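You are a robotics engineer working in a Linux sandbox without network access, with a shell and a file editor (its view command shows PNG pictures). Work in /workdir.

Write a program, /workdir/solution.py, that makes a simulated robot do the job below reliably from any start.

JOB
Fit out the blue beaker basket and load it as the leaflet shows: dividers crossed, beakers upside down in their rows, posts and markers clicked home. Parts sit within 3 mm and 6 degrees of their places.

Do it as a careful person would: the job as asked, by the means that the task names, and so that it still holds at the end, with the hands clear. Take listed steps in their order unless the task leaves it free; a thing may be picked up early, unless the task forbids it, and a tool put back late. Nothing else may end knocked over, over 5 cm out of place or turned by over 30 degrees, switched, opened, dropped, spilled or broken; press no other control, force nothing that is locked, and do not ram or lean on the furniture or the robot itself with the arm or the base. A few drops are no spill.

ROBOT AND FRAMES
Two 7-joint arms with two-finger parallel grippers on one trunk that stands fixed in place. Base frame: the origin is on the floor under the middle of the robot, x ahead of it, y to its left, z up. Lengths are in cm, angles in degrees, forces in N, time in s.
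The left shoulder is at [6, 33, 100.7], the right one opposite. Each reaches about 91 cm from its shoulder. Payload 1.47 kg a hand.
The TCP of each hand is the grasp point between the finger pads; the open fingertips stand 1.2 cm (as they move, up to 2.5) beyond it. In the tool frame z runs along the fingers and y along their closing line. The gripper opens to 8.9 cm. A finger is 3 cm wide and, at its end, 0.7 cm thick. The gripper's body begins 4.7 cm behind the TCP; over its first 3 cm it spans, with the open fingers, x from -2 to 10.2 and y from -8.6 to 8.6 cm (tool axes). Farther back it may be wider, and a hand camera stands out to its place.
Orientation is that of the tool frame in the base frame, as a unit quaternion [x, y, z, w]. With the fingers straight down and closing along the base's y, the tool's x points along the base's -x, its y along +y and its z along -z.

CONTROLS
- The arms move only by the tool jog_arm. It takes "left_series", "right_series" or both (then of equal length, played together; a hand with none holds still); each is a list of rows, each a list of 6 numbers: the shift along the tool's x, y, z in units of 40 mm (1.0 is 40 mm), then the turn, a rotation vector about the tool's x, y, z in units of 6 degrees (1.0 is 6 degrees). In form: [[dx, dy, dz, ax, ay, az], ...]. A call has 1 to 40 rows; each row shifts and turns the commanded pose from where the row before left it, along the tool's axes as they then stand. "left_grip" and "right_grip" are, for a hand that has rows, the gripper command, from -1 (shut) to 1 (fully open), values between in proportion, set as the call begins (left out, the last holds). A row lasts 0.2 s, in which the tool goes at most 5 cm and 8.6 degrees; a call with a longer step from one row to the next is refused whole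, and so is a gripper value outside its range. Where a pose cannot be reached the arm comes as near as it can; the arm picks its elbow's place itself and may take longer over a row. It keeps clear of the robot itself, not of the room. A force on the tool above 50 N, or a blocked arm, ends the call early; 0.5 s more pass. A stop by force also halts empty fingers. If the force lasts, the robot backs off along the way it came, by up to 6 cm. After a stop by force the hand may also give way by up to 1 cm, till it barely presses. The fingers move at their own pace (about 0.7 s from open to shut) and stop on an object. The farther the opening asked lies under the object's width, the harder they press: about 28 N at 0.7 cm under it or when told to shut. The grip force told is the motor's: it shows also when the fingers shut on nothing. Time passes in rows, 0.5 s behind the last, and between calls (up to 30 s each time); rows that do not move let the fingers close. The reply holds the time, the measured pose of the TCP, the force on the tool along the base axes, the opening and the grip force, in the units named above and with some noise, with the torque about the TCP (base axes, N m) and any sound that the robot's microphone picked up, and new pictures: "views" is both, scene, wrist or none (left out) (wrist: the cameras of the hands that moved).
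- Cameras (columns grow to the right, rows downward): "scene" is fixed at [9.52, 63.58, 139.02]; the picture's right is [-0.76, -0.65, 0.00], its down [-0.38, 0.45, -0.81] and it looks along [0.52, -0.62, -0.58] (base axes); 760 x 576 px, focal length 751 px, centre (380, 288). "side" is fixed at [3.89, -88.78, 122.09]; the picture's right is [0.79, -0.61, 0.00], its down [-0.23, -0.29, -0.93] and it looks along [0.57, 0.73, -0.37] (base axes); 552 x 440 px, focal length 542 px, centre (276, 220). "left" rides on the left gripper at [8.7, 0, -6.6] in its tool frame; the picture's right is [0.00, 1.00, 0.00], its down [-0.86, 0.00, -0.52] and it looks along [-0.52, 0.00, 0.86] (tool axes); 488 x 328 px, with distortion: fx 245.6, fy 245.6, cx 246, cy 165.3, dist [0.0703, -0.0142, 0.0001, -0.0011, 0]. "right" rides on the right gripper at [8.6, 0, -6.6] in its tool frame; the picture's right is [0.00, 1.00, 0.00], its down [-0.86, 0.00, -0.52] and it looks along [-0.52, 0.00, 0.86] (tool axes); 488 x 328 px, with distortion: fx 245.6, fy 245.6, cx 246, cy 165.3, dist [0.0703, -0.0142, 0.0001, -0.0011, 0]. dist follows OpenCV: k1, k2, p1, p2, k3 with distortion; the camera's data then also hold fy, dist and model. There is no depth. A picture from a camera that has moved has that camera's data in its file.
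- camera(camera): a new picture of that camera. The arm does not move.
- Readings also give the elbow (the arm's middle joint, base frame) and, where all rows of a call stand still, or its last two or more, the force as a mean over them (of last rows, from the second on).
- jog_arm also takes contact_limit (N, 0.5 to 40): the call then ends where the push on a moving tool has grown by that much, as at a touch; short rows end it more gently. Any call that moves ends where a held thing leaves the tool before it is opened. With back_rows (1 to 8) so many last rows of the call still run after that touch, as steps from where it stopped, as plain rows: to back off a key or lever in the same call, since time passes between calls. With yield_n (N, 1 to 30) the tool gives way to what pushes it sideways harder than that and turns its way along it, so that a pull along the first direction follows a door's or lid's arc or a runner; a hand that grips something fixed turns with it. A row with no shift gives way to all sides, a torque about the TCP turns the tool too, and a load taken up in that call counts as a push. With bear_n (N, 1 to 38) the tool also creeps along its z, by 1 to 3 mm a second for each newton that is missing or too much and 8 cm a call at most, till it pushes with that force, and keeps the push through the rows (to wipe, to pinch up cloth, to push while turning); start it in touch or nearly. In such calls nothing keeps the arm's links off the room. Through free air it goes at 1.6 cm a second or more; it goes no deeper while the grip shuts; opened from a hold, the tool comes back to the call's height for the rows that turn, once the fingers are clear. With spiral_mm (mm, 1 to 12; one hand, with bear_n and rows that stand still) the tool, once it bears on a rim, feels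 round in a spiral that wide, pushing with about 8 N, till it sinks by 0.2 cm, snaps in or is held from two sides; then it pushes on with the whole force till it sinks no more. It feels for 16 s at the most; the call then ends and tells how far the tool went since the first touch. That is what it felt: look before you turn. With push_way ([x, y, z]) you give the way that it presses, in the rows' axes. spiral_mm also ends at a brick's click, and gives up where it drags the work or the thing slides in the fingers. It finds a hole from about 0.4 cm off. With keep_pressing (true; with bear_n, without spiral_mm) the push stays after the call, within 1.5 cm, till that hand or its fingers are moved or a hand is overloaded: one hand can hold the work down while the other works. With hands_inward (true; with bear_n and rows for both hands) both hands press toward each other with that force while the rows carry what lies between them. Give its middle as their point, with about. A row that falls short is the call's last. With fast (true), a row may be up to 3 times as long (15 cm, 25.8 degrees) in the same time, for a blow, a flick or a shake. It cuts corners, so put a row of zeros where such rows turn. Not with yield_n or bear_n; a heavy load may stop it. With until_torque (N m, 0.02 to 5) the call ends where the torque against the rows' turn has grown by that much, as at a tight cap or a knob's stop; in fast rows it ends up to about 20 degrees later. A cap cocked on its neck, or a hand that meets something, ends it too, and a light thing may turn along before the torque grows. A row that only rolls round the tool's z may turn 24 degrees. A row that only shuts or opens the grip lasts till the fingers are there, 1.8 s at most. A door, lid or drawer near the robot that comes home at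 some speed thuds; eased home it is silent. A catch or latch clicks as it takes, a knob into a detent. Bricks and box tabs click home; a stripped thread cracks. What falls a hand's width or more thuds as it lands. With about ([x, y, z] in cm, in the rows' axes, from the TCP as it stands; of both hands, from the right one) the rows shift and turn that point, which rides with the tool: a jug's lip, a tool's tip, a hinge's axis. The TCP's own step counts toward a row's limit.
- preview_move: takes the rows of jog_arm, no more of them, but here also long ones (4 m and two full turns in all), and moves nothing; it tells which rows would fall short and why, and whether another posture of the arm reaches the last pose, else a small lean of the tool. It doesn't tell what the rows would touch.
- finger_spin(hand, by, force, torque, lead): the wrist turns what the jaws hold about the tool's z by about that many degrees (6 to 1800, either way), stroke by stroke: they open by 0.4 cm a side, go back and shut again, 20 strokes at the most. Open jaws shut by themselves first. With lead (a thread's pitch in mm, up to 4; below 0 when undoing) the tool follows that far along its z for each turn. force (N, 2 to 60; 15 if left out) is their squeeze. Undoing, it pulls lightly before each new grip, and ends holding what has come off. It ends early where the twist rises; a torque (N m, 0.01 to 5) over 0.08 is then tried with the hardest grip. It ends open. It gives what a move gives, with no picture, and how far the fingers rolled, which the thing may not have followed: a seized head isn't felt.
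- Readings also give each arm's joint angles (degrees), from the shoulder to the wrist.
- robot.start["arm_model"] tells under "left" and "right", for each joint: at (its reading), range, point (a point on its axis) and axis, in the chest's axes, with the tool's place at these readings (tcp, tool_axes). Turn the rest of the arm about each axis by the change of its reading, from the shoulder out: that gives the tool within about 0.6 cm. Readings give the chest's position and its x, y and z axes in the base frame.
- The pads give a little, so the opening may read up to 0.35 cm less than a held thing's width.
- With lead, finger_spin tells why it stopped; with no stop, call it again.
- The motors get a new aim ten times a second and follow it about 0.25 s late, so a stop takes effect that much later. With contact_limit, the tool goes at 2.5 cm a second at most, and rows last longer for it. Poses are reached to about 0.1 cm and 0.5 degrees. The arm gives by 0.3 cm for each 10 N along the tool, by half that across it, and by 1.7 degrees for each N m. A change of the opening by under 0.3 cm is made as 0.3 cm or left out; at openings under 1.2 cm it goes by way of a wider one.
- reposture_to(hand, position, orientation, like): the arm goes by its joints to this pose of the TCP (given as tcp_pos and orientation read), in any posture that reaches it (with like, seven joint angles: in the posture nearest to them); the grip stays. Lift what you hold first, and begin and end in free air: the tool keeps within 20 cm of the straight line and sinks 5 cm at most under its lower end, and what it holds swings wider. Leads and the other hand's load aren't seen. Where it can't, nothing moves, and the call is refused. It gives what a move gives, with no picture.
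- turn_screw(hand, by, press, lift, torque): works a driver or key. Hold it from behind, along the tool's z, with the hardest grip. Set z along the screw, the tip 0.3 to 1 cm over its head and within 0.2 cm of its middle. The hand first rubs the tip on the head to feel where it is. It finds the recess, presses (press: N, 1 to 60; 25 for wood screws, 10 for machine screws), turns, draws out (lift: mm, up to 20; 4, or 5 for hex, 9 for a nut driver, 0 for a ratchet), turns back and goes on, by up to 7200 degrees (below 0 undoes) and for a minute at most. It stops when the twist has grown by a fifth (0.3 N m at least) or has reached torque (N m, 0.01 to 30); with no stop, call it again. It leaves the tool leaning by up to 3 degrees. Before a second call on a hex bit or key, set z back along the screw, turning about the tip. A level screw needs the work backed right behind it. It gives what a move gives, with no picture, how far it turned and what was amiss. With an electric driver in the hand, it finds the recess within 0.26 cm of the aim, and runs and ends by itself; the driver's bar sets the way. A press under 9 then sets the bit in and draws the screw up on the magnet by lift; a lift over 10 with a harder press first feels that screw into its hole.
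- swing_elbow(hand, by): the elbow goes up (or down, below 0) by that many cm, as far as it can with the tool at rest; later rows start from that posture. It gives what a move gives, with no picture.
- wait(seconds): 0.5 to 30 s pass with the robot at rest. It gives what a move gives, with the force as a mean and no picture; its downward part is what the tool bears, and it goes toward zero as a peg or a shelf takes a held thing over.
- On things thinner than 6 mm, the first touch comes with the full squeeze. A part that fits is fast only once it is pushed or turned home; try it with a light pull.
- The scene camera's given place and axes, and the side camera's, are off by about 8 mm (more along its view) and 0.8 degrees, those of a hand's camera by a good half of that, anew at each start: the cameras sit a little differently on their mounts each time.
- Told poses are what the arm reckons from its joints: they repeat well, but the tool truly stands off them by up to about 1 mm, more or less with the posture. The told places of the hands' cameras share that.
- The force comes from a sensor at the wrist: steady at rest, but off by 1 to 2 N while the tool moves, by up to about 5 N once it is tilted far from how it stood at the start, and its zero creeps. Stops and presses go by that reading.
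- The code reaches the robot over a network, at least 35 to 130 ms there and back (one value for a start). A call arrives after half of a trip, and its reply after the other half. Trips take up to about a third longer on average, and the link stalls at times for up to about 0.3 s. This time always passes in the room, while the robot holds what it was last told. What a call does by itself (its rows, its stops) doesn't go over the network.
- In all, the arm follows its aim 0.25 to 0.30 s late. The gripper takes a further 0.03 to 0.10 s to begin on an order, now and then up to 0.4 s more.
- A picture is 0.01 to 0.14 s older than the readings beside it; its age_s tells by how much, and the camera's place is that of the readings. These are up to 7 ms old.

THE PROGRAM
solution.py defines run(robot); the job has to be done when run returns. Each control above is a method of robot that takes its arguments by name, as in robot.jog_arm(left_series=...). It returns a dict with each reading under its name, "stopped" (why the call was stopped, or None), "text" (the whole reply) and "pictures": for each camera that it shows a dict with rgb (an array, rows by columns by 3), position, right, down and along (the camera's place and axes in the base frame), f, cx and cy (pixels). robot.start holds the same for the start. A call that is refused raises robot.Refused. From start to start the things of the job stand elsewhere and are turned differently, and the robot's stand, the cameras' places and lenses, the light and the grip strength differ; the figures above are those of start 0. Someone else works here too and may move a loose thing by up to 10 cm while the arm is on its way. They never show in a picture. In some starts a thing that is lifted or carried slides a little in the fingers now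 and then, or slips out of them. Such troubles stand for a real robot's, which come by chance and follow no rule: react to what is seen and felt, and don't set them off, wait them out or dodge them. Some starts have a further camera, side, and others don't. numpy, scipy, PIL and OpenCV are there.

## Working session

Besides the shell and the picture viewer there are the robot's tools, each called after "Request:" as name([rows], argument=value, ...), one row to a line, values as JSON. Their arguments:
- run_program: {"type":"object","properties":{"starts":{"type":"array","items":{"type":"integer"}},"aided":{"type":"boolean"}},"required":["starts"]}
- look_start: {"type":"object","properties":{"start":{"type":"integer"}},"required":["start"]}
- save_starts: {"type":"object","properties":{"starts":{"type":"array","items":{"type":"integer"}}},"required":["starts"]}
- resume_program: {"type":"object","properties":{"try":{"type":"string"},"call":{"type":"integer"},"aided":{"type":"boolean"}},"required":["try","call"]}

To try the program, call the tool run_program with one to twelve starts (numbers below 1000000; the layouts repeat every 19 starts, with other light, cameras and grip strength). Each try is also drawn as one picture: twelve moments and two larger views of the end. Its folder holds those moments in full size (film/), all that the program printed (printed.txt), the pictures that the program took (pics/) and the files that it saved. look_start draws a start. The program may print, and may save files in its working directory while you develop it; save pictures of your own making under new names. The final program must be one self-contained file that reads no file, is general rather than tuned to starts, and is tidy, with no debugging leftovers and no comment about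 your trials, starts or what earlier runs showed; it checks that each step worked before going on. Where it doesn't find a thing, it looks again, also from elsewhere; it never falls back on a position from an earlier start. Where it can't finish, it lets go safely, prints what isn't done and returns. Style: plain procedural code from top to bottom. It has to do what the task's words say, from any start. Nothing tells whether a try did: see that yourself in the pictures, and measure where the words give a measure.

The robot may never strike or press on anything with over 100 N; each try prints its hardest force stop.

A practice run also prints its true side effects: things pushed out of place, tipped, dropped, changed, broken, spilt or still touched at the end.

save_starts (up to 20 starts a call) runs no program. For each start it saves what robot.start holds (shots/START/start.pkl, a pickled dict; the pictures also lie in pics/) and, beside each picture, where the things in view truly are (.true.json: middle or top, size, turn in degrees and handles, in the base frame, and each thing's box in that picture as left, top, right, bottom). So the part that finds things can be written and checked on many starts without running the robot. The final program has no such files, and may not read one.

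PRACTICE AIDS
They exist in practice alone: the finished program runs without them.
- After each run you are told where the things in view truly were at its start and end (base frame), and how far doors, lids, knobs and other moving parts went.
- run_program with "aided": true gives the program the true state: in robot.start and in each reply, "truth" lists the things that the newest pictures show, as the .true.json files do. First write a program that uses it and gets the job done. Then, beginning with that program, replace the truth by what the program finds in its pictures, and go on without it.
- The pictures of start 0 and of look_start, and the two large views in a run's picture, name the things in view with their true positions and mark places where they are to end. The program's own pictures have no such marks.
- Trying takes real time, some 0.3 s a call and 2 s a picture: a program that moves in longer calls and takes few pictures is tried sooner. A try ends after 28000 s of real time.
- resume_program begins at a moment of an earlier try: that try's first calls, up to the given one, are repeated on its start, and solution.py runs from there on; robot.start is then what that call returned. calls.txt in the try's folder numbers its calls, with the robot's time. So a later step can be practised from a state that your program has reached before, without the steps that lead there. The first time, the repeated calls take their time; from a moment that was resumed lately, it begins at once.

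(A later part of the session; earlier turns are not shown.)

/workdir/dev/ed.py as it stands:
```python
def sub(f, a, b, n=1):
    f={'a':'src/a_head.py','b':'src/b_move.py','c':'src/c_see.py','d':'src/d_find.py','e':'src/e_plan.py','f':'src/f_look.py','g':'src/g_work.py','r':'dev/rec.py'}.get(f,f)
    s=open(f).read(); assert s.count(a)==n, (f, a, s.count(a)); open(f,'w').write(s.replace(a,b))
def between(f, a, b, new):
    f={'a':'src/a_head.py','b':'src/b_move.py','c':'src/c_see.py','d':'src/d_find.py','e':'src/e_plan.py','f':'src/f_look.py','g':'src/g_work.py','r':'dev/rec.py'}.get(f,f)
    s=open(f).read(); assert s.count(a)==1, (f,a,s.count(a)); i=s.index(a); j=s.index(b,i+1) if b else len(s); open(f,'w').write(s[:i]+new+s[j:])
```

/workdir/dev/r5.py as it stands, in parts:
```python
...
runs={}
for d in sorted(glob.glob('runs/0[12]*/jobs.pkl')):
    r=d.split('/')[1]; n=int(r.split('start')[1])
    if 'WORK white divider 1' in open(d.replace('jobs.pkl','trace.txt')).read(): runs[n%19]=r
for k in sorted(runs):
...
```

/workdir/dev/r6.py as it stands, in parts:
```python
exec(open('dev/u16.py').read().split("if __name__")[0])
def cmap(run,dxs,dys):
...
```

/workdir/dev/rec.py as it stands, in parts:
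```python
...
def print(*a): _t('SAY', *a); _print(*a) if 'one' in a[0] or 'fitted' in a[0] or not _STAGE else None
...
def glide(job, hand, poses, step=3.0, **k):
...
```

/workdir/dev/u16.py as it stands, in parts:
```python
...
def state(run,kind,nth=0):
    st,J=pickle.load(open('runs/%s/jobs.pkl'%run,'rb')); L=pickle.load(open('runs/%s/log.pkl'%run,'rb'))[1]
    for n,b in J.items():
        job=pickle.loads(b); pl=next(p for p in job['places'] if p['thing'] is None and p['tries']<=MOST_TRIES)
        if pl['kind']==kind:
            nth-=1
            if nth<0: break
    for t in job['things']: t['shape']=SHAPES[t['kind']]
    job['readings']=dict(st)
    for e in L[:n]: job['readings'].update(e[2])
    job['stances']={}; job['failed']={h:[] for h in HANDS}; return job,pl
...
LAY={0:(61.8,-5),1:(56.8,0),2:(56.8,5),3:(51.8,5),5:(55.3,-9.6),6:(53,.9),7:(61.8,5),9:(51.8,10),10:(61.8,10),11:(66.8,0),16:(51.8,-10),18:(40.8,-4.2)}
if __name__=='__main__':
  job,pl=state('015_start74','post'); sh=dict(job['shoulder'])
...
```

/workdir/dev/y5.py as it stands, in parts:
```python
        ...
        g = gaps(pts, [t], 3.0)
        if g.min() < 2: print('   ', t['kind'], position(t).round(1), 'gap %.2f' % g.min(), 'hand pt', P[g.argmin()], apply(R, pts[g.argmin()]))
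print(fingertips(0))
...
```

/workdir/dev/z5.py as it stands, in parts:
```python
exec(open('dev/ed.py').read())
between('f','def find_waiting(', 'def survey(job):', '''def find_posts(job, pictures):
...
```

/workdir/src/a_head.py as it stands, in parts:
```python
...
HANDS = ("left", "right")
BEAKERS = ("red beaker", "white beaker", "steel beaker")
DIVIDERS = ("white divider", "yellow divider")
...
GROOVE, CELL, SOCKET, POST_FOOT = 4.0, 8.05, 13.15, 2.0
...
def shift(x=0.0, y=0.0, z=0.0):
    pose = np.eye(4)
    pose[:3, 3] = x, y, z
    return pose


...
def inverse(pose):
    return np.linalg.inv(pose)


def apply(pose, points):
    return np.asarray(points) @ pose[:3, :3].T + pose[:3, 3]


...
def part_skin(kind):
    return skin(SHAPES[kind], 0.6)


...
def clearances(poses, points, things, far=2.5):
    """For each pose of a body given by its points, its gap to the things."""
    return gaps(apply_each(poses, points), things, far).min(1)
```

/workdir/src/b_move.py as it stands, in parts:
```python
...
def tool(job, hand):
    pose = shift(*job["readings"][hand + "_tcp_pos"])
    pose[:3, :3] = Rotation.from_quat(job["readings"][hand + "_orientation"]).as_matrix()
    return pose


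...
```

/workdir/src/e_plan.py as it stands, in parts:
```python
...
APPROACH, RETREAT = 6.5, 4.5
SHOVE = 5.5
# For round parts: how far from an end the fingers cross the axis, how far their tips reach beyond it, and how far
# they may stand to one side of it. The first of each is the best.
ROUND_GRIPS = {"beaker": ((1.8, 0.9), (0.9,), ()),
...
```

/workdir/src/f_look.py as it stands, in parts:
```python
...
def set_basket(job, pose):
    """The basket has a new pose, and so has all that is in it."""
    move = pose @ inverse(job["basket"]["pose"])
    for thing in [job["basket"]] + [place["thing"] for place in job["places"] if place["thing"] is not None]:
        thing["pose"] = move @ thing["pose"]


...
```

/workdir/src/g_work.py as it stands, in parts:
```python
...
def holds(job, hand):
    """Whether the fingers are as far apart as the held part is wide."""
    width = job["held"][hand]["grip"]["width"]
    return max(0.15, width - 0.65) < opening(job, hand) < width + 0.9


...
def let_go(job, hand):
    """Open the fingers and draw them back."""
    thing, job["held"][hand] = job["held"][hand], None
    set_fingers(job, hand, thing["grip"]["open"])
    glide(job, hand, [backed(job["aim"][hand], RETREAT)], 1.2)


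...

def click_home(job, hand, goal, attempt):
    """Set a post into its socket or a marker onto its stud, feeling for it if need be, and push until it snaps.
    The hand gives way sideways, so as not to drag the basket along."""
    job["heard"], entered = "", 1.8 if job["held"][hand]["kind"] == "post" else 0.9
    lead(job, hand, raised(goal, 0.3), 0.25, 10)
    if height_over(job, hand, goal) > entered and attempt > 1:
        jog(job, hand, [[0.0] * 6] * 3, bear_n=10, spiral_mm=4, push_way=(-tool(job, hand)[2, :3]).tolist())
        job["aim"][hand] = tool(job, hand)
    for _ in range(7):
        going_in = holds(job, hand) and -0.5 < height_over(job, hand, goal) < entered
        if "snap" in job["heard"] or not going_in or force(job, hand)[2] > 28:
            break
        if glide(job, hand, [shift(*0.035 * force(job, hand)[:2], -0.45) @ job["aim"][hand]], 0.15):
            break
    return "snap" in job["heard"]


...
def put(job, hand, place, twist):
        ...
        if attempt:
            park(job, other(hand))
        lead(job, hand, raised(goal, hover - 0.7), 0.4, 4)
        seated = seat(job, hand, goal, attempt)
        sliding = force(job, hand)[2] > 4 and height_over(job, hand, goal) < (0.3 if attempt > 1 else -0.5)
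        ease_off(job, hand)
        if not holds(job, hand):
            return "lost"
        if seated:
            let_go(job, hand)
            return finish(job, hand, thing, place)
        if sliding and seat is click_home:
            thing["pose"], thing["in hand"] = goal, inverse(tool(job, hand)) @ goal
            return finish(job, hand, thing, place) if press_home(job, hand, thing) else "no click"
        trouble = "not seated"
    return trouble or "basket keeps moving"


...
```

```bash
cd /workdir && grep -n "def set_basket" -A12 src/f_look.py; python - <<'EOF'
exec(open('dev/ed.py').read())
sub('g','''def click_home(job, hand, goal, attempt):
''','''def make_room(job, hand):
    """Where the basket stands too near the leaflet for a hand to get at the socket beside it, draw it a little away
    by the seated divider that the hand still holds."""
    leaflet = next(thing["pose"] for thing in job["things"] if thing["kind"] == "leaflet")
    gap = apply(inverse(leaflet) @ job["basket"]["pose"], (SOCKET, -SOCKET, 0))[1]
    others = [thing for thing in job["things"] if thing["kind"] not in DIVIDERS + ("basket", "table")]
    for by in np.arange(min(SOCKET_ROOM - gap, 2.0), 0.3, -0.2):
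        step, before = shift(*by * leaflet[:3, 1]), tool(job, hand)
        if clearances([step @ job["basket"]["pose"]], part_skin("basket"), others)[0] > 0.4:
            glide(job, hand, [step @ job["aim"][hand]], 0.15, contact_limit=10)
            set_basket(job, shift(*(tool(job, hand) - before)[:2, 3]) @ job["basket"]["pose"])
            return


def click_home(job, hand, goal, attempt):
''')
sub('g','''        if seated:
            let_go(job, hand)
''','''        if seated:
            if thing["kind"] == "yellow divider":
                make_room(job, hand)
            let_go(job, hand)
''')
sub('e','''SHOVE = 5.5
''','''SHOVE = 5.5
SOCKET_ROOM = 3.1
''')
EOF
cat > dev/r7.py <<'EOF'
exec(open('dev/u16.py').read().split("if __name__")[0])
t0=time.time(); print(len(part_skin('basket')),time.time()-t0)
runs={}
for d in sorted(glob.glob('runs/0[12]*/jobs.pkl')):
    r=d.split('/')[1]; n=int(r.split('start')[1])
    if 'WORK red beaker 1' in open(d.replace('jobs.pkl','trace.txt')).read(): runs[n%19]=r
for k in sorted(runs):
    job,pl=state(runs[k],'red beaker',0)
    leaflet = next(thing["pose"] for thing in job["things"] if thing["kind"] == "leaflet")
    gap = apply(inverse(leaflet) @ job["basket"]["pose"], (SOCKET, -SOCKET, 0))[1]
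    others = [thing for thing in job["things"] if thing["kind"] not in DIVIDERS + ("basket", "table")]
    step=shift(*(3.1-gap)*leaflet[:3,1])
    c=[(round(float(clearances([step@job['basket']['pose']],part_skin('basket'),[t])[0]),2),t['kind']) for t in others]
    print(k,runs[k],'gap %.2f'%gap,sorted(c)[:3],flush=True)
EOF
python dev/r7.py
```

```text
148:def set_basket(job, pose):
149-    """The basket has a new pose, and so has all that is in it."""
150-    move = pose @ inverse(job["basket"]["pose"])
151-    for thing in [job["basket"]] + [place["thing"] for place in job["places"] if place["thing"] is not None]:
152-        thing["pose"] = move @ thing["pose"]
153-
154-
155-def follow_basket(job, pictures):
156-    """Bring the basket's pose up to date from some pictures. Tells whether they show it about where it was."""
157-    others = without(job["things"], job["basket"])
158-    basket = dict(job["basket"])
159-    match = fit(basket, pictures, others, (0.5, 0.5, 0, 0, 0, 1), (6, 4, 2, 2))
160-    rim = quality(new_thing("basket", basket["pose"], basket["shape"][GRID_BARS:]), pictures, others)
9313 1.2319300174713135
0 029_start133 gap 2.47 [(1.51, 'tray'), (1.92, 'leaflet'), (2.43, 'red beaker')]
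1 028_start115 gap 3.08 [(1.69, 'tray'), (1.92, 'leaflet'), (2.43, 'red beaker')]
2 028_start116 gap 2.40 [(1.92, 'leaflet'), (2.13, 'tray'), (2.5, 'green marker')]
3 028_start117 gap 2.34 [(1.92, 'leaflet'), (2.02, 'tray'), (2.04, 'green marker')]
4 028_start118 gap 2.28 [(1.88, 'tray'), (1.92, 'leaflet'), (2.45, 'green marker')]
5 028_start119 gap 3.65 [(1.92, 'leaflet'), (2.5, 'green marker'), (2.5, 'holder')]
6 028_start120 gap 3.01 [(1.88, 'green marker'), (1.91, 'leaflet'), (2.0, 'tray')]
7 028_start121 gap 2.65 [(1.91, 'leaflet'), (2.47, 'holder'), (2.5, 'green marker')]
8 028_start122 gap 2.42 [(1.92, 'leaflet'), (1.92, 'tray'), (2.5, 'green marker')]
9 028_start123 gap 2.31 [(1.91, 'leaflet'), (2.07, 'tray'), (2.5, 'green marker')]
10 029_start124 gap 2.66 [(1.92, 'leaflet'), (2.1, 'tray'), (2.5, 'green marker')]
11 029_start125 gap 2.78 [(1.17, 'tray'), (1.92, 'leaflet'), (2.27, 'red beaker')]
12 029_start126 gap 2.45 [(1.92, 'leaflet'), (2.22, 'tray'), (2.5, 'green marker')]
13 029_start127 gap 2.33 [(1.92, 'leaflet'), (2.09, 'tray'), (2.5, 'green marker')]
14 029_start128 gap 2.52 [(1.64, 'tray'), (1.92, 'leaflet'), (2.43, 'red beaker')]
15 029_start129 gap 2.32 [(1.57, 'tray'), (1.92, 'leaflet'), (2.15, 'orange marker')]
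16 029_start130 gap 3.07 [(1.92, 'leaflet'), (2.5, 'green marker'), (2.5, 'holder')]
17 029_start131 gap 2.39 [(1.76, 'tray'), (1.92, 'leaflet'), (2.5, 'green marker')]
18 029_start132 gap 3.04 [(1.91, 'leaflet'), (2.04, 'tray'), (2.5, 'green marker')]
```

```bash
cd /workdir && sed -i 's/^SOCKET_ROOM = 3.1$/SOCKET_ROOM = 3.0/' src/e_plan.py && python - <<'EOF'
exec(open('dev/ed.py').read())
sub('e','''SHOVE = 5.5
SOCKET_ROOM = 3.0
''','''# How far a fallen divider is pushed along, and how far a socket has to be from the leaflet for a firm grip on its post.
SHOVE, SOCKET_ROOM = 5.5, 3.0
''')
EOF
cat src/*.py > solution.py && python -c "import ast;ast.parse(open('solution.py').read())" && awk 'length>120' solution.py | wc -l; cp solution.py old/solution_final6.py; cp -r src old/src_final6; cat dev/chk.py | head -30; cat dev/ends.py; cat dev/ends3.py | head -8
```

```text
0
import sys, re, numpy as np
from scipy.optimize import least_squares
# each line: start | basket x y yaw | 4 dividers (Y/W x y yaw) | 9 beakers (r,w,s) x y | posts x y
def rot(a): a=np.radians(a); return np.array([[np.cos(a),-np.sin(a)],[np.sin(a),np.cos(a)]])
for line in open(sys.argv[1]):
    if not line.strip(): continue
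    s,b,d,k,p=[x.split() for x in line.split('|')]
    b=np.array(b,float); k=np.array(k,float).reshape(9,2); p=np.array(p,float).reshape(-1,2)
    D=[(d[i],np.array(d[i+1:i+3],float),float(d[i+3])) for i in range(0,16,4)]
    x0=np.r_[b[:2]+rot(b[2]+90)@[.35,0],b[2]+90]
    loc=lambda x,q:(q-x[:2])@rot(x[2])
    pairs=[(np.array([-.35,0]),b[:2],1)]+[(np.sign(loc(x0,q))*13.15,q,1) for q in p]
    goal=lambda c,q:np.array([0,4*np.sign(q[1])]) if c=='Y' else np.array([4*np.sign(q[0]),0])
    pairs+=[(goal(c,loc(x0,q)),q,.5) for c,q,_ in D]
    x=least_squares(lambda x:np.concatenate([w*(loc(x,q)-a) for a,q,w in pairs]+[[(x[2]-x0[2])*.1]]),x0).x
    K=loc(x,k); rows=np.repeat([8.05,0,-8.05],3); cols=np.round(K[:,1]/8.05)
    assert all(sorted(cols[i:i+3])==[-1,0,1] for i in (0,3,6))
    ek=np.linalg.norm(K-np.c_[rows,cols*8.05],axis=1)
    ed=[np.linalg.norm(loc(x,q)-goal(c,loc(x,q))) for c,q,_ in D]
    ea=[abs((a-x[2]-(0 if c=='Y' else 90)+90)%180-90) for c,q,a in D]
    ep=[np.linalg.norm(loc(x,q)-np.sign(loc(x,q))*13.15) for q in p]
    print(s[0],'beakers max %.1f mm, dividers %.1f mm %.1f deg, posts %.1f mm'%(10*ek.max(),10*max(ed),max(ea),10*max(ep)))
import sys,glob,cv2,numpy as np
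# last front views (left camera overview) of each run of a batch
ims=[]
for d in sorted(glob.glob('/workdir/runs/%s_*'%sys.argv[1])):
    fs=sorted(glob.glob(d+'/pics/*left*.png'))
    e=cv2.imread(fs[-2])[::-1,::-1]; e=cv2.resize(e,None,fx=1.3,fy=1.3,interpolation=cv2.INTER_CUBIC)
    e=np.clip(255*(e/255.)**.75,0,255).astype(np.uint8)
    cv2.putText(e,d.split('_')[-1],(5,20),0,.7,(0,255,255),2); ims.append(e)
c=3
while len(ims)%c: ims.append(np.zeros_like(ims[0]))
cv2.imwrite('/workdir/v/a.png',np.vstack([np.hstack(ims[k:k+c]) for k in range(0,len(ims),c)]))
import sys,glob,cv2,numpy as np
ims=[]
for d in sorted(sum([glob.glob('/workdir/runs/%s_*'%b) for b in sys.argv[2:]],[])):
    fs=sorted(glob.glob(d+'/pics/*.png'))
    e=cv2.imread(fs[int(sys.argv[1])])[::-1,::-1]
    e=np.clip(255*(e/255.)**.7,0,255).astype(np.uint8)
    cv2.putText(e,d.split('_')[-1],(5,20),0,.6,(0,255,255),2); ims.append(e)
c=4
```

Request:
run_program(starts=[296,315,334,353,219,221,222,223,224,225,226,227])

```text
start 296: the program ran to its end; ended at 1103 s after 636 calls; force stops 0; side effects: none; picture: runs/050_start296/film.png
truly, at the start (base frame, cm): beaker basket middle [66.8, 0.0, 76.2], turned -90.0 degrees; yellow divider middle [63.4, -37.9, 77.3], turned -98.0 degrees; white divider middle [59.4, -37.3, 77.3], turned -98.0 degrees; yellow divider middle [55.5, -36.7, 77.3], turned -98.0 degrees; white divider middle [51.5, -36.2, 77.3], turned -98.0 degrees; red beaker middle [73.1, 28.5, 79.2], turned 90.0 degrees; red beaker middle [64.0, 37.1, 79.2], turned 90.0 degrees; red beaker middle [82.3, 20.0, 79.2], turned 90.0 degrees; white beaker middle [63.9, 20.1, 78.7], turned 90.0 degrees; white beaker middle [82.4, 37.0, 78.7], turned 90.0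 degrees; white beaker middle [73.2, 37.0, 78.7], turned 90.0 degrees; steel beaker middle [82.3, 28.5, 78.2], turned 90.0 degrees; steel beaker middle [73.1, 20.0, 78.2], turned 90.0 degrees; steel beaker middle [63.9, 28.6, 78.2], turned 90.0 degrees; stacking post middle [52.7, 39.5, 79.1], turned 90.0 degrees; stacking post middle [52.7, 35.3, 79.1], turned 90.0 degrees
truly, at the end (base frame, cm): beaker basket middle [67.2, 0.2, 76.2], turned -91.0 degrees; yellow divider middle [67.5, -3.8, 77.2], turned 0.0 degrees; white divider middle [71.6, 0.2, 77.2], turned -90.0 degrees; yellow divider middle [67.6, 4.2, 77.2], turned 0.0 degrees; white divider middle [63.6, 0.3, 77.2], turned -90.0 degrees; red beaker middle [75.8, 0.3, 79.3], turned 70.0 degrees; red beaker middle [75.7, 8.3, 79.3], turned 70.0 degrees; red beaker middle [75.7, -7.9, 79.3], turned 70.0 degrees; white beaker middle [67.6, -7.9, 78.8], turned 70.0 degrees; white beaker middle [67.6, 8.2, 78.8], turned 70.0 degrees; white beaker middle [67.6, 0.2, 78.8], turned 59.0 degrees; steel beaker middle [59.5, 8.4, 78.3], turned 69.0 degrees; steel beaker middle [59.5, -7.9, 78.3], turned 59.0 degrees; steel beaker middle [59.5, 0.3, 78.3], turned 59.0 degrees; stacking post middle [80.8, 13.3, 80.5], turned 121.0 degrees; stacking post middle [54.5, 13.5, 80.5], turned 70.0 degrees
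The basket is fitted out and loaded.

start 315: the program ran to its end; ended at 907 s after 552 calls; force stops 0; side effects: none; picture: runs/050_start315/film.png
truly, at the start (base frame, cm): beaker basket middle [66.8, 0.0, 76.2], turned -90.0 degrees; yellow divider middle [63.4, -37.9, 77.3], turned -98.0 degrees; white divider middle [59.4, -37.4, 77.3], turned -98.0 degrees; yellow divider middle [55.5, -36.8, 77.3], turned -98.0 degrees; white divider middle [51.5, -36.2, 77.3], turned -98.0 degrees; red beaker middle [73.1, 28.5, 79.2], turned 90.0 degrees; red beaker middle [64.0, 37.0, 79.2], turned 90.0 degrees; red beaker middle [82.3, 20.0, 79.2], turned 90.0 degrees; white beaker middle [63.9, 20.0, 78.7], turned 90.0 degrees; white beaker middle [82.4, 37.0, 78.7], turned 90.0 degrees; white beaker middle [73.2, 37.0, 78.7], turned 90.0 degrees; steel beaker middle [82.3, 28.5, 78.2], turned 90.0 degrees; steel beaker middle [73.1, 20.0, 78.2], turned 90.0 degrees; steel beaker middle [63.9, 28.5, 78.2], turned 90.0 degrees; stacking post middle [52.7, 39.5, 79.1], turned 90.0 degrees; stacking post middle [52.7, 35.3, 79.1], turned 90.0 degrees
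truly, at the end (base frame, cm): beaker basket middle [66.7, 0.6, 76.2], turned -90.0 degrees; yellow divider middle [67.0, -3.4, 77.2], turned 0.0 degrees; white divider middle [71.0, 0.6, 77.2], turned -90.0 degrees; yellow divider middle [67.0, 4.6, 77.2], turned 0.0 degrees; white divider middle [63.0, 0.6, 77.2], turned -90.0 degrees; red beaker middle [75.1, -7.5, 79.3], turned 60.0 degrees; red beaker middle [75.1, 0.6, 79.3], turned 60.0 degrees; red beaker middle [75.2, 8.7, 79.3], turned 80.0 degrees; white beaker middle [67.1, -7.4, 78.8], turned 71.0 degrees; white beaker middle [67.0, 8.6, 78.8], turned 70.0 degrees; white beaker middle [67.1, 0.5, 78.8], turned 60.0 degrees; steel beaker middle [58.9, 8.6, 78.3], turned 70.0 degrees; steel beaker middle [59.0, -7.5, 78.3], turned 60.0 degrees; steel beaker middle [58.9, 0.7, 78.3], turned 60.0 degrees; stacking post middle [80.2, 13.8, 80.5], turned 109.0 degrees; stacking post middle [53.9, 13.8, 80.5], turned 60.0 degrees
The basket is fitted out and loaded.

start 334: the program ran to its end; ended at 1000 s after 597 calls; force stops 0; side effects: none; picture: runs/050_start334/film.png
truly, at the start (base frame, cm): beaker basket middle [66.8, 0.0, 76.2], turned -90.0 degrees; yellow divider middle [63.4, -37.9, 77.3], turned -98.0 degrees; white divider middle [59.4, -37.3, 77.3], turned -98.0 degrees; yellow divider middle [55.5, -36.7, 77.3], turned -98.0 degrees; white divider middle [51.5, -36.2, 77.3], turned -98.0 degrees; red beaker middle [73.1, 28.5, 79.2], turned 90.0 degrees; red beaker middle [64.0, 37.1, 79.2], turned 90.0 degrees; red beaker middle [82.3, 20.0, 79.2], turned 90.0 degrees; white beaker middle [63.9, 20.1, 78.7], turned 90.0 degrees; white beaker middle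 [82.4, 37.0, 78.7], turned 90.0 degrees; white beaker middle [73.2, 37.0, 78.7], turned 90.0 degrees; steel beaker middle [82.3, 28.5, 78.2], turned 90.0 degrees; steel beaker middle [73.1, 20.0, 78.2], turned 90.0 degrees; steel beaker middle [63.9, 28.6, 78.2], turned 90.0 degrees; stacking post middle [52.7, 39.5, 79.1], turned 90.0 degrees; stacking post middle [52.7, 35.3, 79.1], turned 90.0 degrees
truly, at the end (base frame, cm): beaker basket middle [65.9, 0.2, 76.2], turned -90.0 degrees; yellow divider middle [66.3, -3.9, 77.2], turned 0.0 degrees; white divider middle [70.3, 0.2, 77.2], turned -89.0 degrees; yellow divider middle [66.2, 4.2, 77.2], turned 0.0 degrees; white divider middle [62.3, 0.1, 77.2], turned -90.0 degrees; red beaker middle [74.3, -7.7, 79.3], turned 61.0 degrees; red beaker middle [74.2, 0.2, 79.3], turned 61.0 degrees; red beaker middle [74.1, 8.2, 79.3], turned 80.0 degrees; white beaker middle [66.3, -7.9, 78.8], turned 70.0 degrees; white beaker middle [66.1, 8.3, 78.8], turned 70.0 degrees; white beaker middle [66.1, 0.2, 78.8], turned 60.0 degrees; steel beaker middle [58.0, 8.2, 78.3], turned 70.0 degrees; steel beaker middle [58.3, -7.9, 78.3], turned 61.0 degrees; steel beaker middle [58.2, 0.2, 78.3], turned 61.0 degrees; stacking post middle [53.0, 13.2, 80.5], turned 61.0 degrees; stacking post middle [53.2, -13.1, 80.5], turned 41.0 degrees
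The basket is fitted out and loaded.

start 353: the program ran to its end; ended at 916 s after 544 calls; force stops 0; side effects: none; picture: runs/050_start353/film.png
truly, at the start (base frame, cm): beaker basket middle [66.8, 0.0, 76.2], turned -90.0 degrees; yellow divider middle [63.4, -37.9, 77.3], turned -98.0 degrees; white divider middle [59.4, -37.3, 77.3], turned -98.0 degrees; yellow divider middle [55.5, -36.7, 77.3], turned -98.0 degrees; white divider middle [51.5, -36.2, 77.3], turned -98.0 degrees; red beaker middle [73.1, 28.5, 79.2], turned 90.0 degrees; red beaker middle [64.0, 37.1, 79.2], turned 90.0 degrees; red beaker middle [82.3, 20.0, 79.2], turned 90.0 degrees; white beaker middle [63.9, 20.1, 78.7], turned 90.0 degrees; white beaker middle [82.4, 37.0, 78.7], turned 90.0 degrees; white beaker middle [73.2, 37.0, 78.7], turned 90.0 degrees; steel beaker middle [82.3, 28.5, 78.2], turned 90.0 degrees; steel beaker middle [73.1, 20.0, 78.2], turned 90.0 degrees; steel beaker middle [63.9, 28.6, 78.2], turned 90.0 degrees; stacking post middle [52.7, 39.5, 79.1], turned 90.0 degrees; stacking post middle [52.7, 35.3, 79.1], turned 90.0 degrees
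truly, at the end (base frame, cm): beaker basket middle [66.5, 0.7, 76.2], turned -91.0 degrees; yellow divider middle [66.8, -3.2, 77.2], turned -1.0 degrees; white divider middle [70.8, 0.7, 77.2], turned -91.0 degrees; yellow divider middle [66.9, 4.7, 77.2], turned -1.0 degrees; white divider middle [62.9, 0.8, 77.2], turned -91.0 degrees; red beaker middle [74.8, -7.4, 79.3], turned 60.0 degrees; red beaker middle [74.9, 0.6, 79.3], turned 59.0 degrees; red beaker middle [75.0, 8.7, 79.3], turned 79.0 degrees; white beaker middle [66.8, -7.3, 78.8], turned 69.0 degrees; white beaker middle [66.8, 8.8, 78.8], turned 69.0 degrees; white beaker middle [66.9, 0.7, 78.8], turned 56.0 degrees; steel beaker middle [58.9, 8.8, 78.3], turned 69.0 degrees; steel beaker middle [58.6, -7.2, 78.3], turned 59.0 degrees; steel beaker middle [58.8, 0.9, 78.3], turned 60.0 degrees; stacking post middle [80.1, 13.7, 80.5], turned 109.0 degrees; stacking post middle [53.8, 14.0, 80.5], turned 59.0 degrees
The basket is fitted out and loaded.

start 219: the program ran to its end; ended at 937 s after 578 calls; force stops 0; side effects: none; picture: runs/050_start219/film.png
truly, at the start (base frame, cm): beaker basket middle [61.8, 10.0, 76.2], turned -90.0 degrees; yellow divider middle [57.3, -19.5, 77.3], turned -82.0 degrees; white divider middle [53.3, -20.0, 77.3], turned -82.0 degrees; yellow divider middle [49.3, -20.6, 77.3], turned -82.0 degrees; white divider middle [45.4, -21.2, 77.3], turned -82.0 degrees; red beaker middle [67.6, 39.5, 79.2], turned 90.0 degrees; red beaker middle [58.4, 48.0, 79.2], turned 90.0 degrees; red beaker middle [76.8, 31.0, 79.2], turned 90.0 degrees; white beaker middle [58.4, 31.0, 78.7], turned 90.0 degrees; white beaker middle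 [76.8, 48.0, 78.7], turned 90.0 degrees; white beaker middle [67.6, 48.0, 78.7], turned 90.0 degrees; steel beaker middle [76.8, 39.5, 78.2], turned 90.0 degrees; steel beaker middle [67.6, 31.0, 78.2], turned 90.0 degrees; steel beaker middle [58.4, 39.5, 78.2], turned 90.0 degrees; stacking post middle [48.4, 50.2, 79.1], turned 89.0 degrees; stacking post middle [48.3, 46.0, 79.1], turned 89.0 degrees
truly, at the end (base frame, cm): beaker basket middle [61.2, 10.1, 76.2], turned -90.0 degrees; yellow divider middle [61.6, 6.1, 77.2], turned 0.0 degrees; white divider middle [65.6, 10.1, 77.2], turned -90.0 degrees; yellow divider middle [61.6, 14.1, 77.2], turned 0.0 degrees; white divider middle [57.6, 10.1, 77.2], turned -90.0 degrees; red beaker middle [69.5, 2.1, 79.3], turned 59.0 degrees; red beaker middle [69.6, 10.0, 79.3], turned 50.0 degrees; red beaker middle [69.6, 18.1, 79.3], turned 80.0 degrees; white beaker middle [61.5, 18.0, 78.8], turned 80.0 degrees; white beaker middle [61.5, 10.1, 78.8], turned 60.0 degrees; white beaker middle [61.6, 2.1, 78.8], turned 51.0 degrees; steel beaker middle [53.6, 18.0, 78.3], turned 96.0 degrees; steel beaker middle [53.5, 2.1, 78.3], turned 60.0 degrees; steel beaker middle [53.6, 10.1, 78.3], turned 59.0 degrees; stacking post middle [74.7, -3.1, 80.5], turned 109.0 degrees; stacking post middle [48.5, 23.3, 80.5], turned 59.0 degrees
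white beaker: lost
white beaker: lost
The basket is fitted out and loaded.

start 221: the program ran to its end; ended at 897 s after 568 calls; force stops 0; side effects: none; picture: runs/050_start221/film.png
truly, at the start (base frame, cm): beaker basket middle [61.8, -5.0, 76.2], turned -90.0 degrees; yellow divider middle [58.4, -36.8, 77.3], turned -74.0 degrees; white divider middle [54.5, -37.9, 77.3], turned -74.0 degrees; yellow divider middle [50.7, -39.1, 77.3], turned -74.0 degrees; white divider middle [46.8, -40.2, 77.3], turned -74.0 degrees; red beaker middle [67.6, 24.5, 79.2], turned 90.0 degrees; red beaker middle [58.4, 33.0, 79.2], turned 90.0 degrees; red beaker middle [76.8, 16.0, 79.2], turned 90.0 degrees; white beaker middle [58.4, 16.0, 78.7], turned 90.0 degrees; white beaker middle [76.8, 33.0, 78.7], turned 90.0 degrees; white beaker middle [67.6, 33.0, 78.7], turned 90.0 degrees; steel beaker middle [76.8, 24.5, 78.2], turned 90.0 degrees; steel beaker middle [67.6, 16.0, 78.2], turned 90.0 degrees; steel beaker middle [58.4, 24.5, 78.2], turned 90.0 degrees; stacking post middle [47.7, 34.4, 79.1], turned 94.0 degrees; stacking post middle [48.0, 30.2, 79.1], turned 94.0 degrees
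truly, at the end (base frame, cm): beaker basket middle [61.5, -4.4, 76.2], turned -90.0 degrees; yellow divider middle [61.8, -8.4, 77.2], turned 0.0 degrees; white divider middle [65.8, -4.4, 77.2], turned -90.0 degrees; yellow divider middle [61.9, -0.4, 77.2], turned 0.0 degrees; white divider middle [57.8, -4.4, 77.2], turned -90.0 degrees; red beaker middle [69.9, -12.4, 79.3], turned 61.0 degrees; red beaker middle [69.8, -4.4, 79.3], turned 60.0 degrees; red beaker middle [69.9, 3.6, 79.3], turned 80.0 degrees; white beaker middle [61.8, -12.5, 78.8], turned 71.0 degrees; white beaker middle [61.9, 3.5, 78.8], turned 60.0 degrees; white beaker middle [61.8, -4.4, 78.8], turned 65.0 degrees; steel beaker middle [53.8, 3.6, 78.3], turned 70.0 degrees; steel beaker middle [53.7, -12.4, 78.3], turned 60.0 degrees; steel beaker middle [53.7, -4.3, 78.3], turned 65.0 degrees; stacking post middle [48.7, 8.7, 80.5], turned 64.0 degrees; stacking post middle [48.7, -17.6, 80.5], turned 44.0 degrees
The basket is fitted out and loaded.

start 222: the program ran to its end; ended at 837 s after 523 calls; force stops 0; side effects: none; picture: runs/050_start222/film.png
truly, at the start (base frame, cm): beaker basket middle [51.8, 10.0, 76.2], turned -90.0 degrees; yellow divider middle [50.1, -24.7, 77.3], turned -96.0 degrees; white divider middle [46.1, -24.3, 77.3], turned -96.0 degrees; yellow divider middle [42.2, -23.9, 77.3], turned -96.0 degrees; white divider middle [38.2, -23.6, 77.3], turned -96.0 degrees; red beaker middle [57.6, 39.5, 79.2], turned 90.0 degrees; red beaker middle [48.4, 48.0, 79.2], turned 90.0 degrees; red beaker middle [66.8, 31.0, 79.2], turned 90.0 degrees; white beaker middle [48.4, 31.0, 78.7], turned 90.0 degrees; white beaker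 middle [66.8, 48.0, 78.7], turned 90.0 degrees; white beaker middle [57.6, 48.0, 78.7], turned 90.0 degrees; steel beaker middle [66.8, 39.5, 78.2], turned 90.0 degrees; steel beaker middle [57.6, 31.0, 78.2], turned 90.0 degrees; steel beaker middle [48.4, 39.5, 78.2], turned 90.0 degrees; stacking post middle [35.3, 50.3, 79.1], turned 99.0 degrees; stacking post middle [36.0, 46.1, 79.1], turned 99.0 degrees
truly, at the end (base frame, cm): beaker basket middle [51.7, 10.5, 76.2], turned -90.0 degrees; yellow divider middle [51.9, 6.5, 77.2], turned 0.0 degrees; white divider middle [48.0, 10.5, 77.2], turned -90.0 degrees; yellow divider middle [51.9, 14.5, 77.2], turned 0.0 degrees; white divider middle [56.0, 10.5, 77.2], turned -90.0 degrees; red beaker middle [60.1, 2.4, 79.3], turned 49.0 degrees; red beaker middle [60.0, 10.5, 79.3], turned 50.0 degrees; red beaker middle [59.9, 18.6, 79.3], turned 81.0 degrees; white beaker middle [52.0, 2.5, 78.8], turned 61.0 degrees; white beaker middle [51.8, 18.5, 78.8], turned 61.0 degrees; white beaker middle [51.9, 10.5, 78.8], turned 49.0 degrees; steel beaker middle [44.0, 18.4, 78.3], turned 71.0 degrees; steel beaker middle [43.9, 2.4, 78.3], turned 50.0 degrees; steel beaker middle [44.0, 10.4, 78.3], turned 54.0 degrees; stacking post middle [38.8, 23.6, 80.5], turned 49.0 degrees; stacking post middle [38.9, -2.7, 80.5], turned 29.0 degrees
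The basket is fitted out and loaded.

start 223: the program ran to its end; ended at 916 s after 567 calls; force stops 0; side effects: none; picture: runs/050_start223/film.png
truly, at the start (base frame, cm): beaker basket middle [56.8, 0.0, 76.2], turned -90.0 degrees; yellow divider middle [52.0, -35.1, 77.3], turned -79.0 degrees; white divider middle [48.1, -35.9, 77.3], turned -79.0 degrees; yellow divider middle [44.2, -36.6, 77.3], turned -79.0 degrees; white divider middle [40.2, -37.3, 77.3], turned -79.0 degrees; red beaker middle [61.8, 29.2, 79.2], turned 89.0 degrees; red beaker middle [52.8, 37.9, 79.2], turned 89.0 degrees; red beaker middle [70.8, 20.5, 79.2], turned 89.0 degrees; white beaker middle [52.4, 20.9, 78.7], turned 89.0 degrees; white beaker middle [71.2, 37.5, 78.7], turned 89.0 degrees; white beaker middle [62.0, 37.7, 78.7], turned 89.0 degrees; steel beaker middle [71.0, 29.0, 78.2], turned 89.0 degrees; steel beaker middle [61.6, 20.7, 78.2], turned 89.0 degrees; steel beaker middle [52.6, 29.4, 78.2], turned 89.0 degrees; stacking post middle [42.7, 39.5, 79.1], turned 90.0 degrees; stacking post middle [42.7, 35.3, 79.1], turned 90.0 degrees
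truly, at the end (base frame, cm): beaker basket middle [56.6, 0.3, 76.2], turned -90.0 degrees; yellow divider middle [56.9, -3.7, 77.2], turned 0.0 degrees; white divider middle [52.9, 0.3, 77.2], turned -90.0 degrees; yellow divider middle [56.8, 4.3, 77.2], turned 0.0 degrees; white divider middle [60.9, 0.3, 77.2], turned -90.0 degrees; red beaker middle [64.9, 0.3, 79.3], turned 59.0 degrees; red beaker middle [64.8, 8.4, 79.3], turned 59.0 degrees; red beaker middle [65.0, -7.8, 79.3], turned 70.0 degrees; white beaker middle [56.9, -7.6, 78.8], turned 60.0 degrees; white beaker middle [56.8, 8.3, 78.8], turned 59.0 degrees; white beaker middle [56.8, 0.4, 78.8], turned 49.0 degrees; steel beaker middle [48.8, 8.3, 78.3], turned 59.0 degrees; steel beaker middle [48.9, -7.9, 78.3], turned 60.0 degrees; steel beaker middle [48.8, 0.3, 78.3], turned 59.0 degrees; stacking post middle [43.7, 13.3, 80.5], turned 51.0 degrees; stacking post middle [43.8, -13.0, 80.5], turned 40.0 degrees
The basket is fitted out and loaded.

start 224: the program ran to its end; ended at 751 s after 503 calls; force stops 0; side effects: none; picture: runs/050_start224/film.png
truly, at the start (base frame, cm): beaker basket middle [51.8, 5.0, 76.2], turned -90.0 degrees; yellow divider middle [48.6, -30.5, 77.3], turned -105.0 degrees; white divider middle [44.7, -29.5, 77.3], turned -105.0 degrees; yellow divider middle [40.8, -28.5, 77.3], turned -105.0 degrees; white divider middle [37.0, -27.4, 77.3], turned -105.0 degrees; red beaker middle [57.9, 34.3, 79.2], turned 88.0 degrees; red beaker middle [48.9, 43.0, 79.2], turned 88.0 degrees; red beaker middle [66.9, 25.5, 79.2], turned 88.0 degrees; white beaker middle [48.5, 26.0, 78.7], turned 88.0 degrees; white beaker middle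 [67.3, 42.5, 78.7], turned 88.0 degrees; white beaker middle [58.1, 42.8, 78.7], turned 88.0 degrees; steel beaker middle [67.1, 34.0, 78.2], turned 88.0 degrees; steel beaker middle [57.7, 25.8, 78.2], turned 88.0 degrees; steel beaker middle [48.7, 34.5, 78.2], turned 88.0 degrees; stacking post middle [37.4, 44.7, 79.1], turned 89.0 degrees; stacking post middle [37.4, 40.5, 79.1], turned 89.0 degrees
truly, at the end (base frame, cm): beaker basket middle [51.8, 5.2, 76.2], turned -90.0 degrees; yellow divider middle [52.1, 1.2, 77.2], turned 0.0 degrees; white divider middle [48.1, 5.1, 77.2], turned -90.0 degrees; yellow divider middle [52.1, 9.2, 77.2], turned 1.0 degrees; white divider middle [56.1, 5.2, 77.2], turned -90.0 degrees; red beaker middle [60.2, -2.8, 79.3], turned 49.0 degrees; red beaker middle [60.2, 5.3, 79.3], turned 49.0 degrees; red beaker middle [60.2, 13.3, 79.3], turned 80.0 degrees; white beaker middle [52.1, -2.8, 78.8], turned 59.0 degrees; white beaker middle [52.0, 13.3, 78.8], turned 59.0 degrees; white beaker middle [52.0, 5.3, 78.8], turned 49.0 degrees; steel beaker middle [44.0, 13.2, 78.3], turned 60.0 degrees; steel beaker middle [44.2, -2.9, 78.3], turned 45.0 degrees; steel beaker middle [44.1, 5.1, 78.3], turned 50.0 degrees; stacking post middle [38.9, 18.2, 80.5], turned 40.0 degrees; stacking post middle [39.1, -8.1, 80.5], turned 20.0 degrees
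The basket is fitted out and loaded.

start 225: the program ran to its end; ended at 851 s after 552 calls; force stops 0; side effects: none; picture: runs/050_start225/film.png
truly, at the start (base frame, cm): beaker basket middle [51.8, -10.0, 76.2], turned -90.0 degrees; yellow divider middle [48.6, -47.1, 77.3], turned -107.0 degrees; white divider middle [44.8, -46.0, 77.3], turned -107.0 degrees; yellow divider middle [41.0, -44.8, 77.3], turned -107.0 degrees; white divider middle [37.2, -43.6, 77.3], turned -107.0 degrees; red beaker middle [57.6, 19.5, 79.2], turned 90.0 degrees; red beaker middle [48.4, 28.0, 79.2], turned 90.0 degrees; red beaker middle [66.8, 11.0, 79.2], turned 90.0 degrees; white beaker middle [48.4, 11.0, 78.7], turned 90.0 degrees; white beaker middle [66.8, 28.0, 78.7], turned 90.0 degrees; white beaker middle [57.6, 28.0, 78.7], turned 90.0 degrees; steel beaker middle [66.8, 19.5, 78.2], turned 90.0 degrees; steel beaker middle [57.6, 11.0, 78.2], turned 90.0 degrees; steel beaker middle [48.4, 19.5, 78.2], turned 90.0 degrees; stacking post middle [37.7, 29.5, 79.1], turned 90.0 degrees; stacking post middle [37.7, 25.3, 79.1], turned 90.0 degrees
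truly, at the end (base frame, cm): beaker basket middle [51.4, -10.0, 76.2], turned -90.0 degrees; yellow divider middle [51.7, -6.1, 77.2], turned 0.0 degrees; white divider middle [47.8, -10.1, 77.2], turned -90.0 degrees; yellow divider middle [51.8, -14.1, 77.2], turned 0.0 degrees; white divider middle [55.8, -10.1, 77.2], turned -90.0 degrees; red beaker middle [59.8, -9.9, 79.3], turned 60.0 degrees; red beaker middle [59.8, -1.9, 79.3], turned 60.0 degrees; red beaker middle [59.8, -18.0, 79.3], turned 71.0 degrees; white beaker middle [51.7, -18.2, 78.8], turned 61.0 degrees; white beaker middle [51.7, -1.9, 78.8], turned 61.0 degrees; white beaker middle [51.8, -9.9, 78.8], turned 49.0 degrees; steel beaker middle [43.8, -2.0, 78.3], turned 61.0 degrees; steel beaker middle [43.7, -18.1, 78.3], turned 70.0 degrees; steel beaker middle [43.6, -10.1, 78.3], turned 70.0 degrees; stacking post middle [38.6, 3.1, 80.5], turned 49.0 degrees; stacking post middle [38.6, -23.2, 80.5], turned 40.0 degrees
The basket is fitted out and loaded.

start 226: the program ran to its end; ended at 1787 s after 1019 calls; force stops 0; side effects: none; picture: runs/050_start226/film.png
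truly, at the start (base frame, cm): beaker basket middle [61.8, -5.0, 76.2], turned -90.0 degrees; yellow divider middle [59.2, -40.9, 77.3], turned -90.0 degrees; white divider middle [55.2, -40.9, 77.3], turned -90.0 degrees; yellow divider middle [51.2, -40.9, 77.3], turned -90.0 degrees; white divider middle [47.2, -40.9, 77.3], turned -90.0 degrees; red beaker middle [66.6, 23.8, 79.2], turned 92.0 degrees; red beaker middle [57.1, 32.0, 79.2], turned 92.0 degrees; red beaker middle [76.0, 15.7, 79.2], turned 92.0 degrees; white beaker middle [57.7, 15.0, 78.7], turned 92.0 degrees; white beaker middle [75.5, 32.7, 78.7], turned 92.0 degrees; white beaker middle [66.3, 32.3, 78.7], turned 92.0 degrees; steel beaker middle [75.8, 24.2, 78.2], turned 92.0 degrees; steel beaker middle [66.9, 15.4, 78.2], turned 92.0 degrees; steel beaker middle [57.4, 23.5, 78.2], turned 92.0 degrees; stacking post middle [47.7, 34.5, 79.1], turned 90.0 degrees; stacking post middle [47.7, 30.3, 79.1], turned 90.0 degrees
truly, at the end (base frame, cm): beaker basket middle [61.1, -5.1, 76.2], turned -90.0 degrees; yellow divider middle [61.4, -9.1, 77.2], turned 0.0 degrees; white divider middle [65.4, -5.2, 77.2], turned -90.0 degrees; yellow divider middle [61.4, -1.1, 77.2], turned 0.0 degrees; white divider middle [57.3, -5.1, 77.2], turned -90.0 degrees; red beaker middle [69.5, -5.1, 79.3], turned 71.0 degrees; red beaker middle [69.5, 2.9, 79.3], turned 64.0 degrees; red beaker middle [69.5, -13.2, 79.3], turned 70.0 degrees; white beaker middle [61.3, -13.2, 78.8], turned 77.0 degrees; white beaker middle [61.3, 2.9, 78.8], turned 59.0 degrees; white beaker middle [61.4, -5.2, 78.8], turned 59.0 degrees; steel beaker middle [53.4, -5.1, 78.3], turned 55.0 degrees; steel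 beaker middle [53.3, 2.9, 78.3], turned 111.0 degrees; steel beaker middle [53.3, -13.2, 78.3], turned 60.0 degrees; stacking post middle [48.3, 8.1, 80.5], turned 62.0 degrees; stacking post middle [48.2, -18.2, 80.5], turned 40.0 degrees
steel beaker: lost
orange marker: lost
orange marker: basket not found
The basket is fitted out and loaded.

start 227: the program ran to its end; ended at 965 s after 624 calls; force stops 0; side effects: none; picture: runs/050_start227/film.png
truly, at the start (base frame, cm): beaker basket middle [40.8, -4.2, 76.2], turned -90.0 degrees; yellow divider middle [40.7, -39.5, 77.3], turned -84.0 degrees; white divider middle [36.8, -39.9, 77.3], turned -84.0 degrees; yellow divider middle [32.8, -40.3, 77.3], turned -84.0 degrees; white divider middle [28.8, -40.7, 77.3], turned -84.0 degrees; red beaker middle [49.5, 24.4, 79.2], turned 90.0 degrees; red beaker middle [40.3, 32.9, 79.2], turned 90.0 degrees; red beaker middle [58.7, 15.8, 79.2], turned 90.0 degrees; white beaker middle [40.3, 15.9, 78.7], turned 90.0 degrees; white beaker middle [58.7, 32.8, 78.7], turned 90.0 degrees; white beaker middle [49.5, 32.9, 78.7], turned 90.0 degrees; steel beaker middle [58.7, 24.3, 78.2], turned 90.0 degrees; steel beaker middle [49.5, 15.9, 78.2], turned 90.0 degrees; steel beaker middle [40.3, 24.4, 78.2], turned 90.0 degrees; stacking post middle [27.7, 34.5, 79.1], turned 90.0 degrees; stacking post middle [27.7, 30.3, 79.1], turned 90.0 degrees
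truly, at the end (base frame, cm): beaker basket middle [40.9, -4.3, 76.2], turned -90.0 degrees; yellow divider middle [41.2, -8.2, 77.2], turned 0.0 degrees; white divider middle [45.2, -4.3, 77.2], turned -90.0 degrees; yellow divider middle [41.2, -0.3, 77.2], turned 0.0 degrees; white divider middle [37.2, -4.3, 77.2], turned -90.0 degrees; red beaker middle [49.3, -12.2, 79.3], turned 50.0 degrees; red beaker middle [49.2, -4.3, 79.3], turned 60.0 degrees; red beaker middle [49.2, 3.7, 79.3], turned 90.0 degrees; white beaker middle [41.2, -12.3, 78.8], turned 60.0 degrees; white beaker middle [41.1, 3.7, 78.8], turned 50.0 degrees; white beaker middle [41.1, -4.3, 78.8], turned 40.0 degrees; steel beaker middle [33.1, 3.7, 78.3], turned 44.0 degrees; steel beaker middle [33.1, -12.3, 78.3], turned 79.0 degrees; steel beaker middle [33.1, -4.3, 78.3], turned 53.0 degrees; stacking post middle [54.3, -17.4, 80.5], turned 111.0 degrees; stacking post middle [28.0, 8.9, 80.5], turned 49.0 degrees
red beaker: lost
The basket is fitted out and loaded.
```

```bash
cd /workdir && cat > /tmp/b50.txt <<'EOF'
296|67.2 0.2 -90.5|Y 67.5 -3.8 0 W 71.6 0.2 -90 Y 67.6 4.2 0 W 63.6 0.3 -90|75.8 0.3 75.7 8.3 75.7 -7.9 67.6 -7.9 67.6 8.2 67.6 0.2 59.5 8.4 59.5 -7.9 59.5 0.3|80.8 13.3 54.5 13.5
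315|66.7 0.6 -90|Y 67.0 -3.4 0 W 71.0 0.6 -90 Y 67.0 4.6 0 W 63.0 0.6 -90|75.1 -7.5 75.1 0.6 75.2 8.7 67.1 -7.4 67.0 8.6 67.1 0.5 58.9 8.6 59.0 -7.5 58.9 0.7|80.2 13.8 53.9 13.8
334|65.9 0.2 -90|Y 66.3 -3.9 0 W 70.3 0.2 -89 Y 66.2 4.2 0 W 62.3 0.1 -90|74.3 -7.7 74.2 0.2 74.1 8.2 66.3 -7.9 66.1 8.3 66.1 0.2 58.0 8.2 58.3 -7.9 58.2 0.2|53.0 13.2 53.2 -13.1
353|66.5 0.7 -91|Y 66.8 -3.2 -1 W 70.8 0.7 -91 Y 66.9 4.7 -1 W 62.9 0.8 -91|74.8 -7.4 74.9 0.6 75.0 8.7 66.8 -7.3 66.8 8.8 66.9 0.7 58.9 8.8 58.6 -7.2 58.8 0.9|80.1 13.7 53.8 14.0
219|61.2 10.1 -90|Y 61.6 6.1 0 W 65.6 10.1 -90 Y 61.6 14.1 0 W 57.6 10.1 -90|69.5 2.1 69.6 10.0 69.6 18.1 61.5 18.0 61.5 10.1 61.6 2.1 53.6 18.0 53.5 2.1 53.6 10.1|74.7 -3.1 48.5 23.3
221|61.5 -4.4 -90|Y 61.8 -8.4 0 W 65.8 -4.4 -90 Y 61.9 -0.4 0 W 57.8 -4.4 -90|69.9 -12.4 69.8 -4.4 69.9 3.6 61.8 -12.5 61.9 3.5 61.8 -4.4 53.8 3.6 53.7 -12.4 53.7 -4.3|48.7 8.7 48.7 -17.6
222|51.7 10.5 -90|Y 51.9 6.5 0 W 48.0 10.5 -90 Y 51.9 14.5 0 W 56.0 10.5 -90|60.1 2.4 60.0 10.5 59.9 18.6 52.0 2.5 51.8 18.5 51.9 10.5 44.0 18.4 43.9 2.4 44.0 10.4|38.8 23.6 38.9 -2.7
223|56.6 0.3 -90|Y 56.9 -3.7 0 W 52.9 0.3 -90 Y 56.8 4.3 0 W 60.9 0.3 -90|64.9 0.3 64.8 8.4 65.0 -7.8 56.9 -7.6 56.8 8.3 56.8 0.4 48.8 8.3 48.9 -7.9 48.8 0.3|43.7 13.3 43.8 -13.0
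224|51.8 5.2 -90|Y 52.1 1.2 0 W 48.1 5.1 -90 Y 52.1 9.2 1 W 56.1 5.2 -90|60.2 -2.8 60.2 5.3 60.2 13.3 52.1 -2.8 52.0 13.3 52.0 5.3 44.0 13.2 44.2 -2.9 44.1 5.1|38.9 18.2 39.1 -8.1
225|51.4 -10.0 -90|Y 51.7 -6.1 0 W 47.8 -10.1 -90 Y 51.8 -14.1 0 W 55.8 -10.1 -90|59.8 -9.9 59.8 -1.9 59.8 -18.0 51.7 -18.2 51.7 -1.9 51.8 -9.9 43.8 -2.0 43.7 -18.1 43.6 -10.1|38.6 3.1 38.6 -23.2
226|61.1 -5.1 -90|Y 61.4 -9.1 0 W 65.4 -5.2 -90 Y 61.4 -1.1 0 W 57.3 -5.1 -90|69.5 -5.1 69.5 2.9 69.5 -13.2 61.3 -13.2 61.3 2.9 61.4 -5.2 53.4 -5.1 53.3 2.9 53.3 -13.2|48.3 8.1 48.2 -18.2
227|40.9 -4.3 -90|Y 41.2 -8.2 0 W 45.2 -4.3 -90 Y 41.2 -0.3 0 W 37.2 -4.3 -90|49.3 -12.2 49.2 -4.3 49.2 3.7 41.2 -12.3 41.1 3.7 41.1 -4.3 33.1 3.7 33.1 -12.3 33.1 -4.3|54.3 -17.4 28.0 8.9
EOF
python dev/chk.py /tmp/b50.txt; python dev/ends.py 050; grep -c "snap" runs/050_*/calls.txt
```

```text
296 beakers max 2.3 mm, dividers 0.6 mm 0.4 deg, posts 0.2 mm
315 beakers max 1.4 mm, dividers 0.4 mm 0.0 deg, posts 0.3 mm
334 beakers max 1.6 mm, dividers 0.7 mm 0.5 deg, posts 0.2 mm
353 beakers max 1.2 mm, dividers 0.9 mm 0.4 deg, posts 0.3 mm
219 beakers max 1.9 mm, dividers 0.3 mm 0.2 deg, posts 0.2 mm
221 beakers max 1.6 mm, dividers 0.6 mm 0.1 deg, posts 0.3 mm
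222 beakers max 1.8 mm, dividers 1.1 mm 0.2 deg, posts 0.0 mm
223 beakers max 1.9 mm, dividers 0.9 mm 0.3 deg, posts 0.5 mm
224 beakers max 1.9 mm, dividers 0.7 mm 0.5 deg, posts 0.2 mm
225 beakers max 1.6 mm, dividers 0.8 mm 0.0 deg, posts 0.1 mm
226 beakers max 1.4 mm, dividers 1.1 mm 0.2 deg, posts 0.1 mm
227 beakers max 1.3 mm, dividers 0.7 mm 0.0 deg, posts 0.4 mm
runs/050_start219/calls.txt:0
runs/050_start221/calls.txt:0
runs/050_start222/calls.txt:0
runs/050_start223/calls.txt:0
runs/050_start224/calls.txt:0
runs/050_start225/calls.txt:0
runs/050_start226/calls.txt:0
runs/050_start227/calls.txt:0
runs/050_start296/calls.txt:0
runs/050_start315/calls.txt:0
runs/050_start334/calls.txt:0
runs/050_start353/calls.txt:0
```

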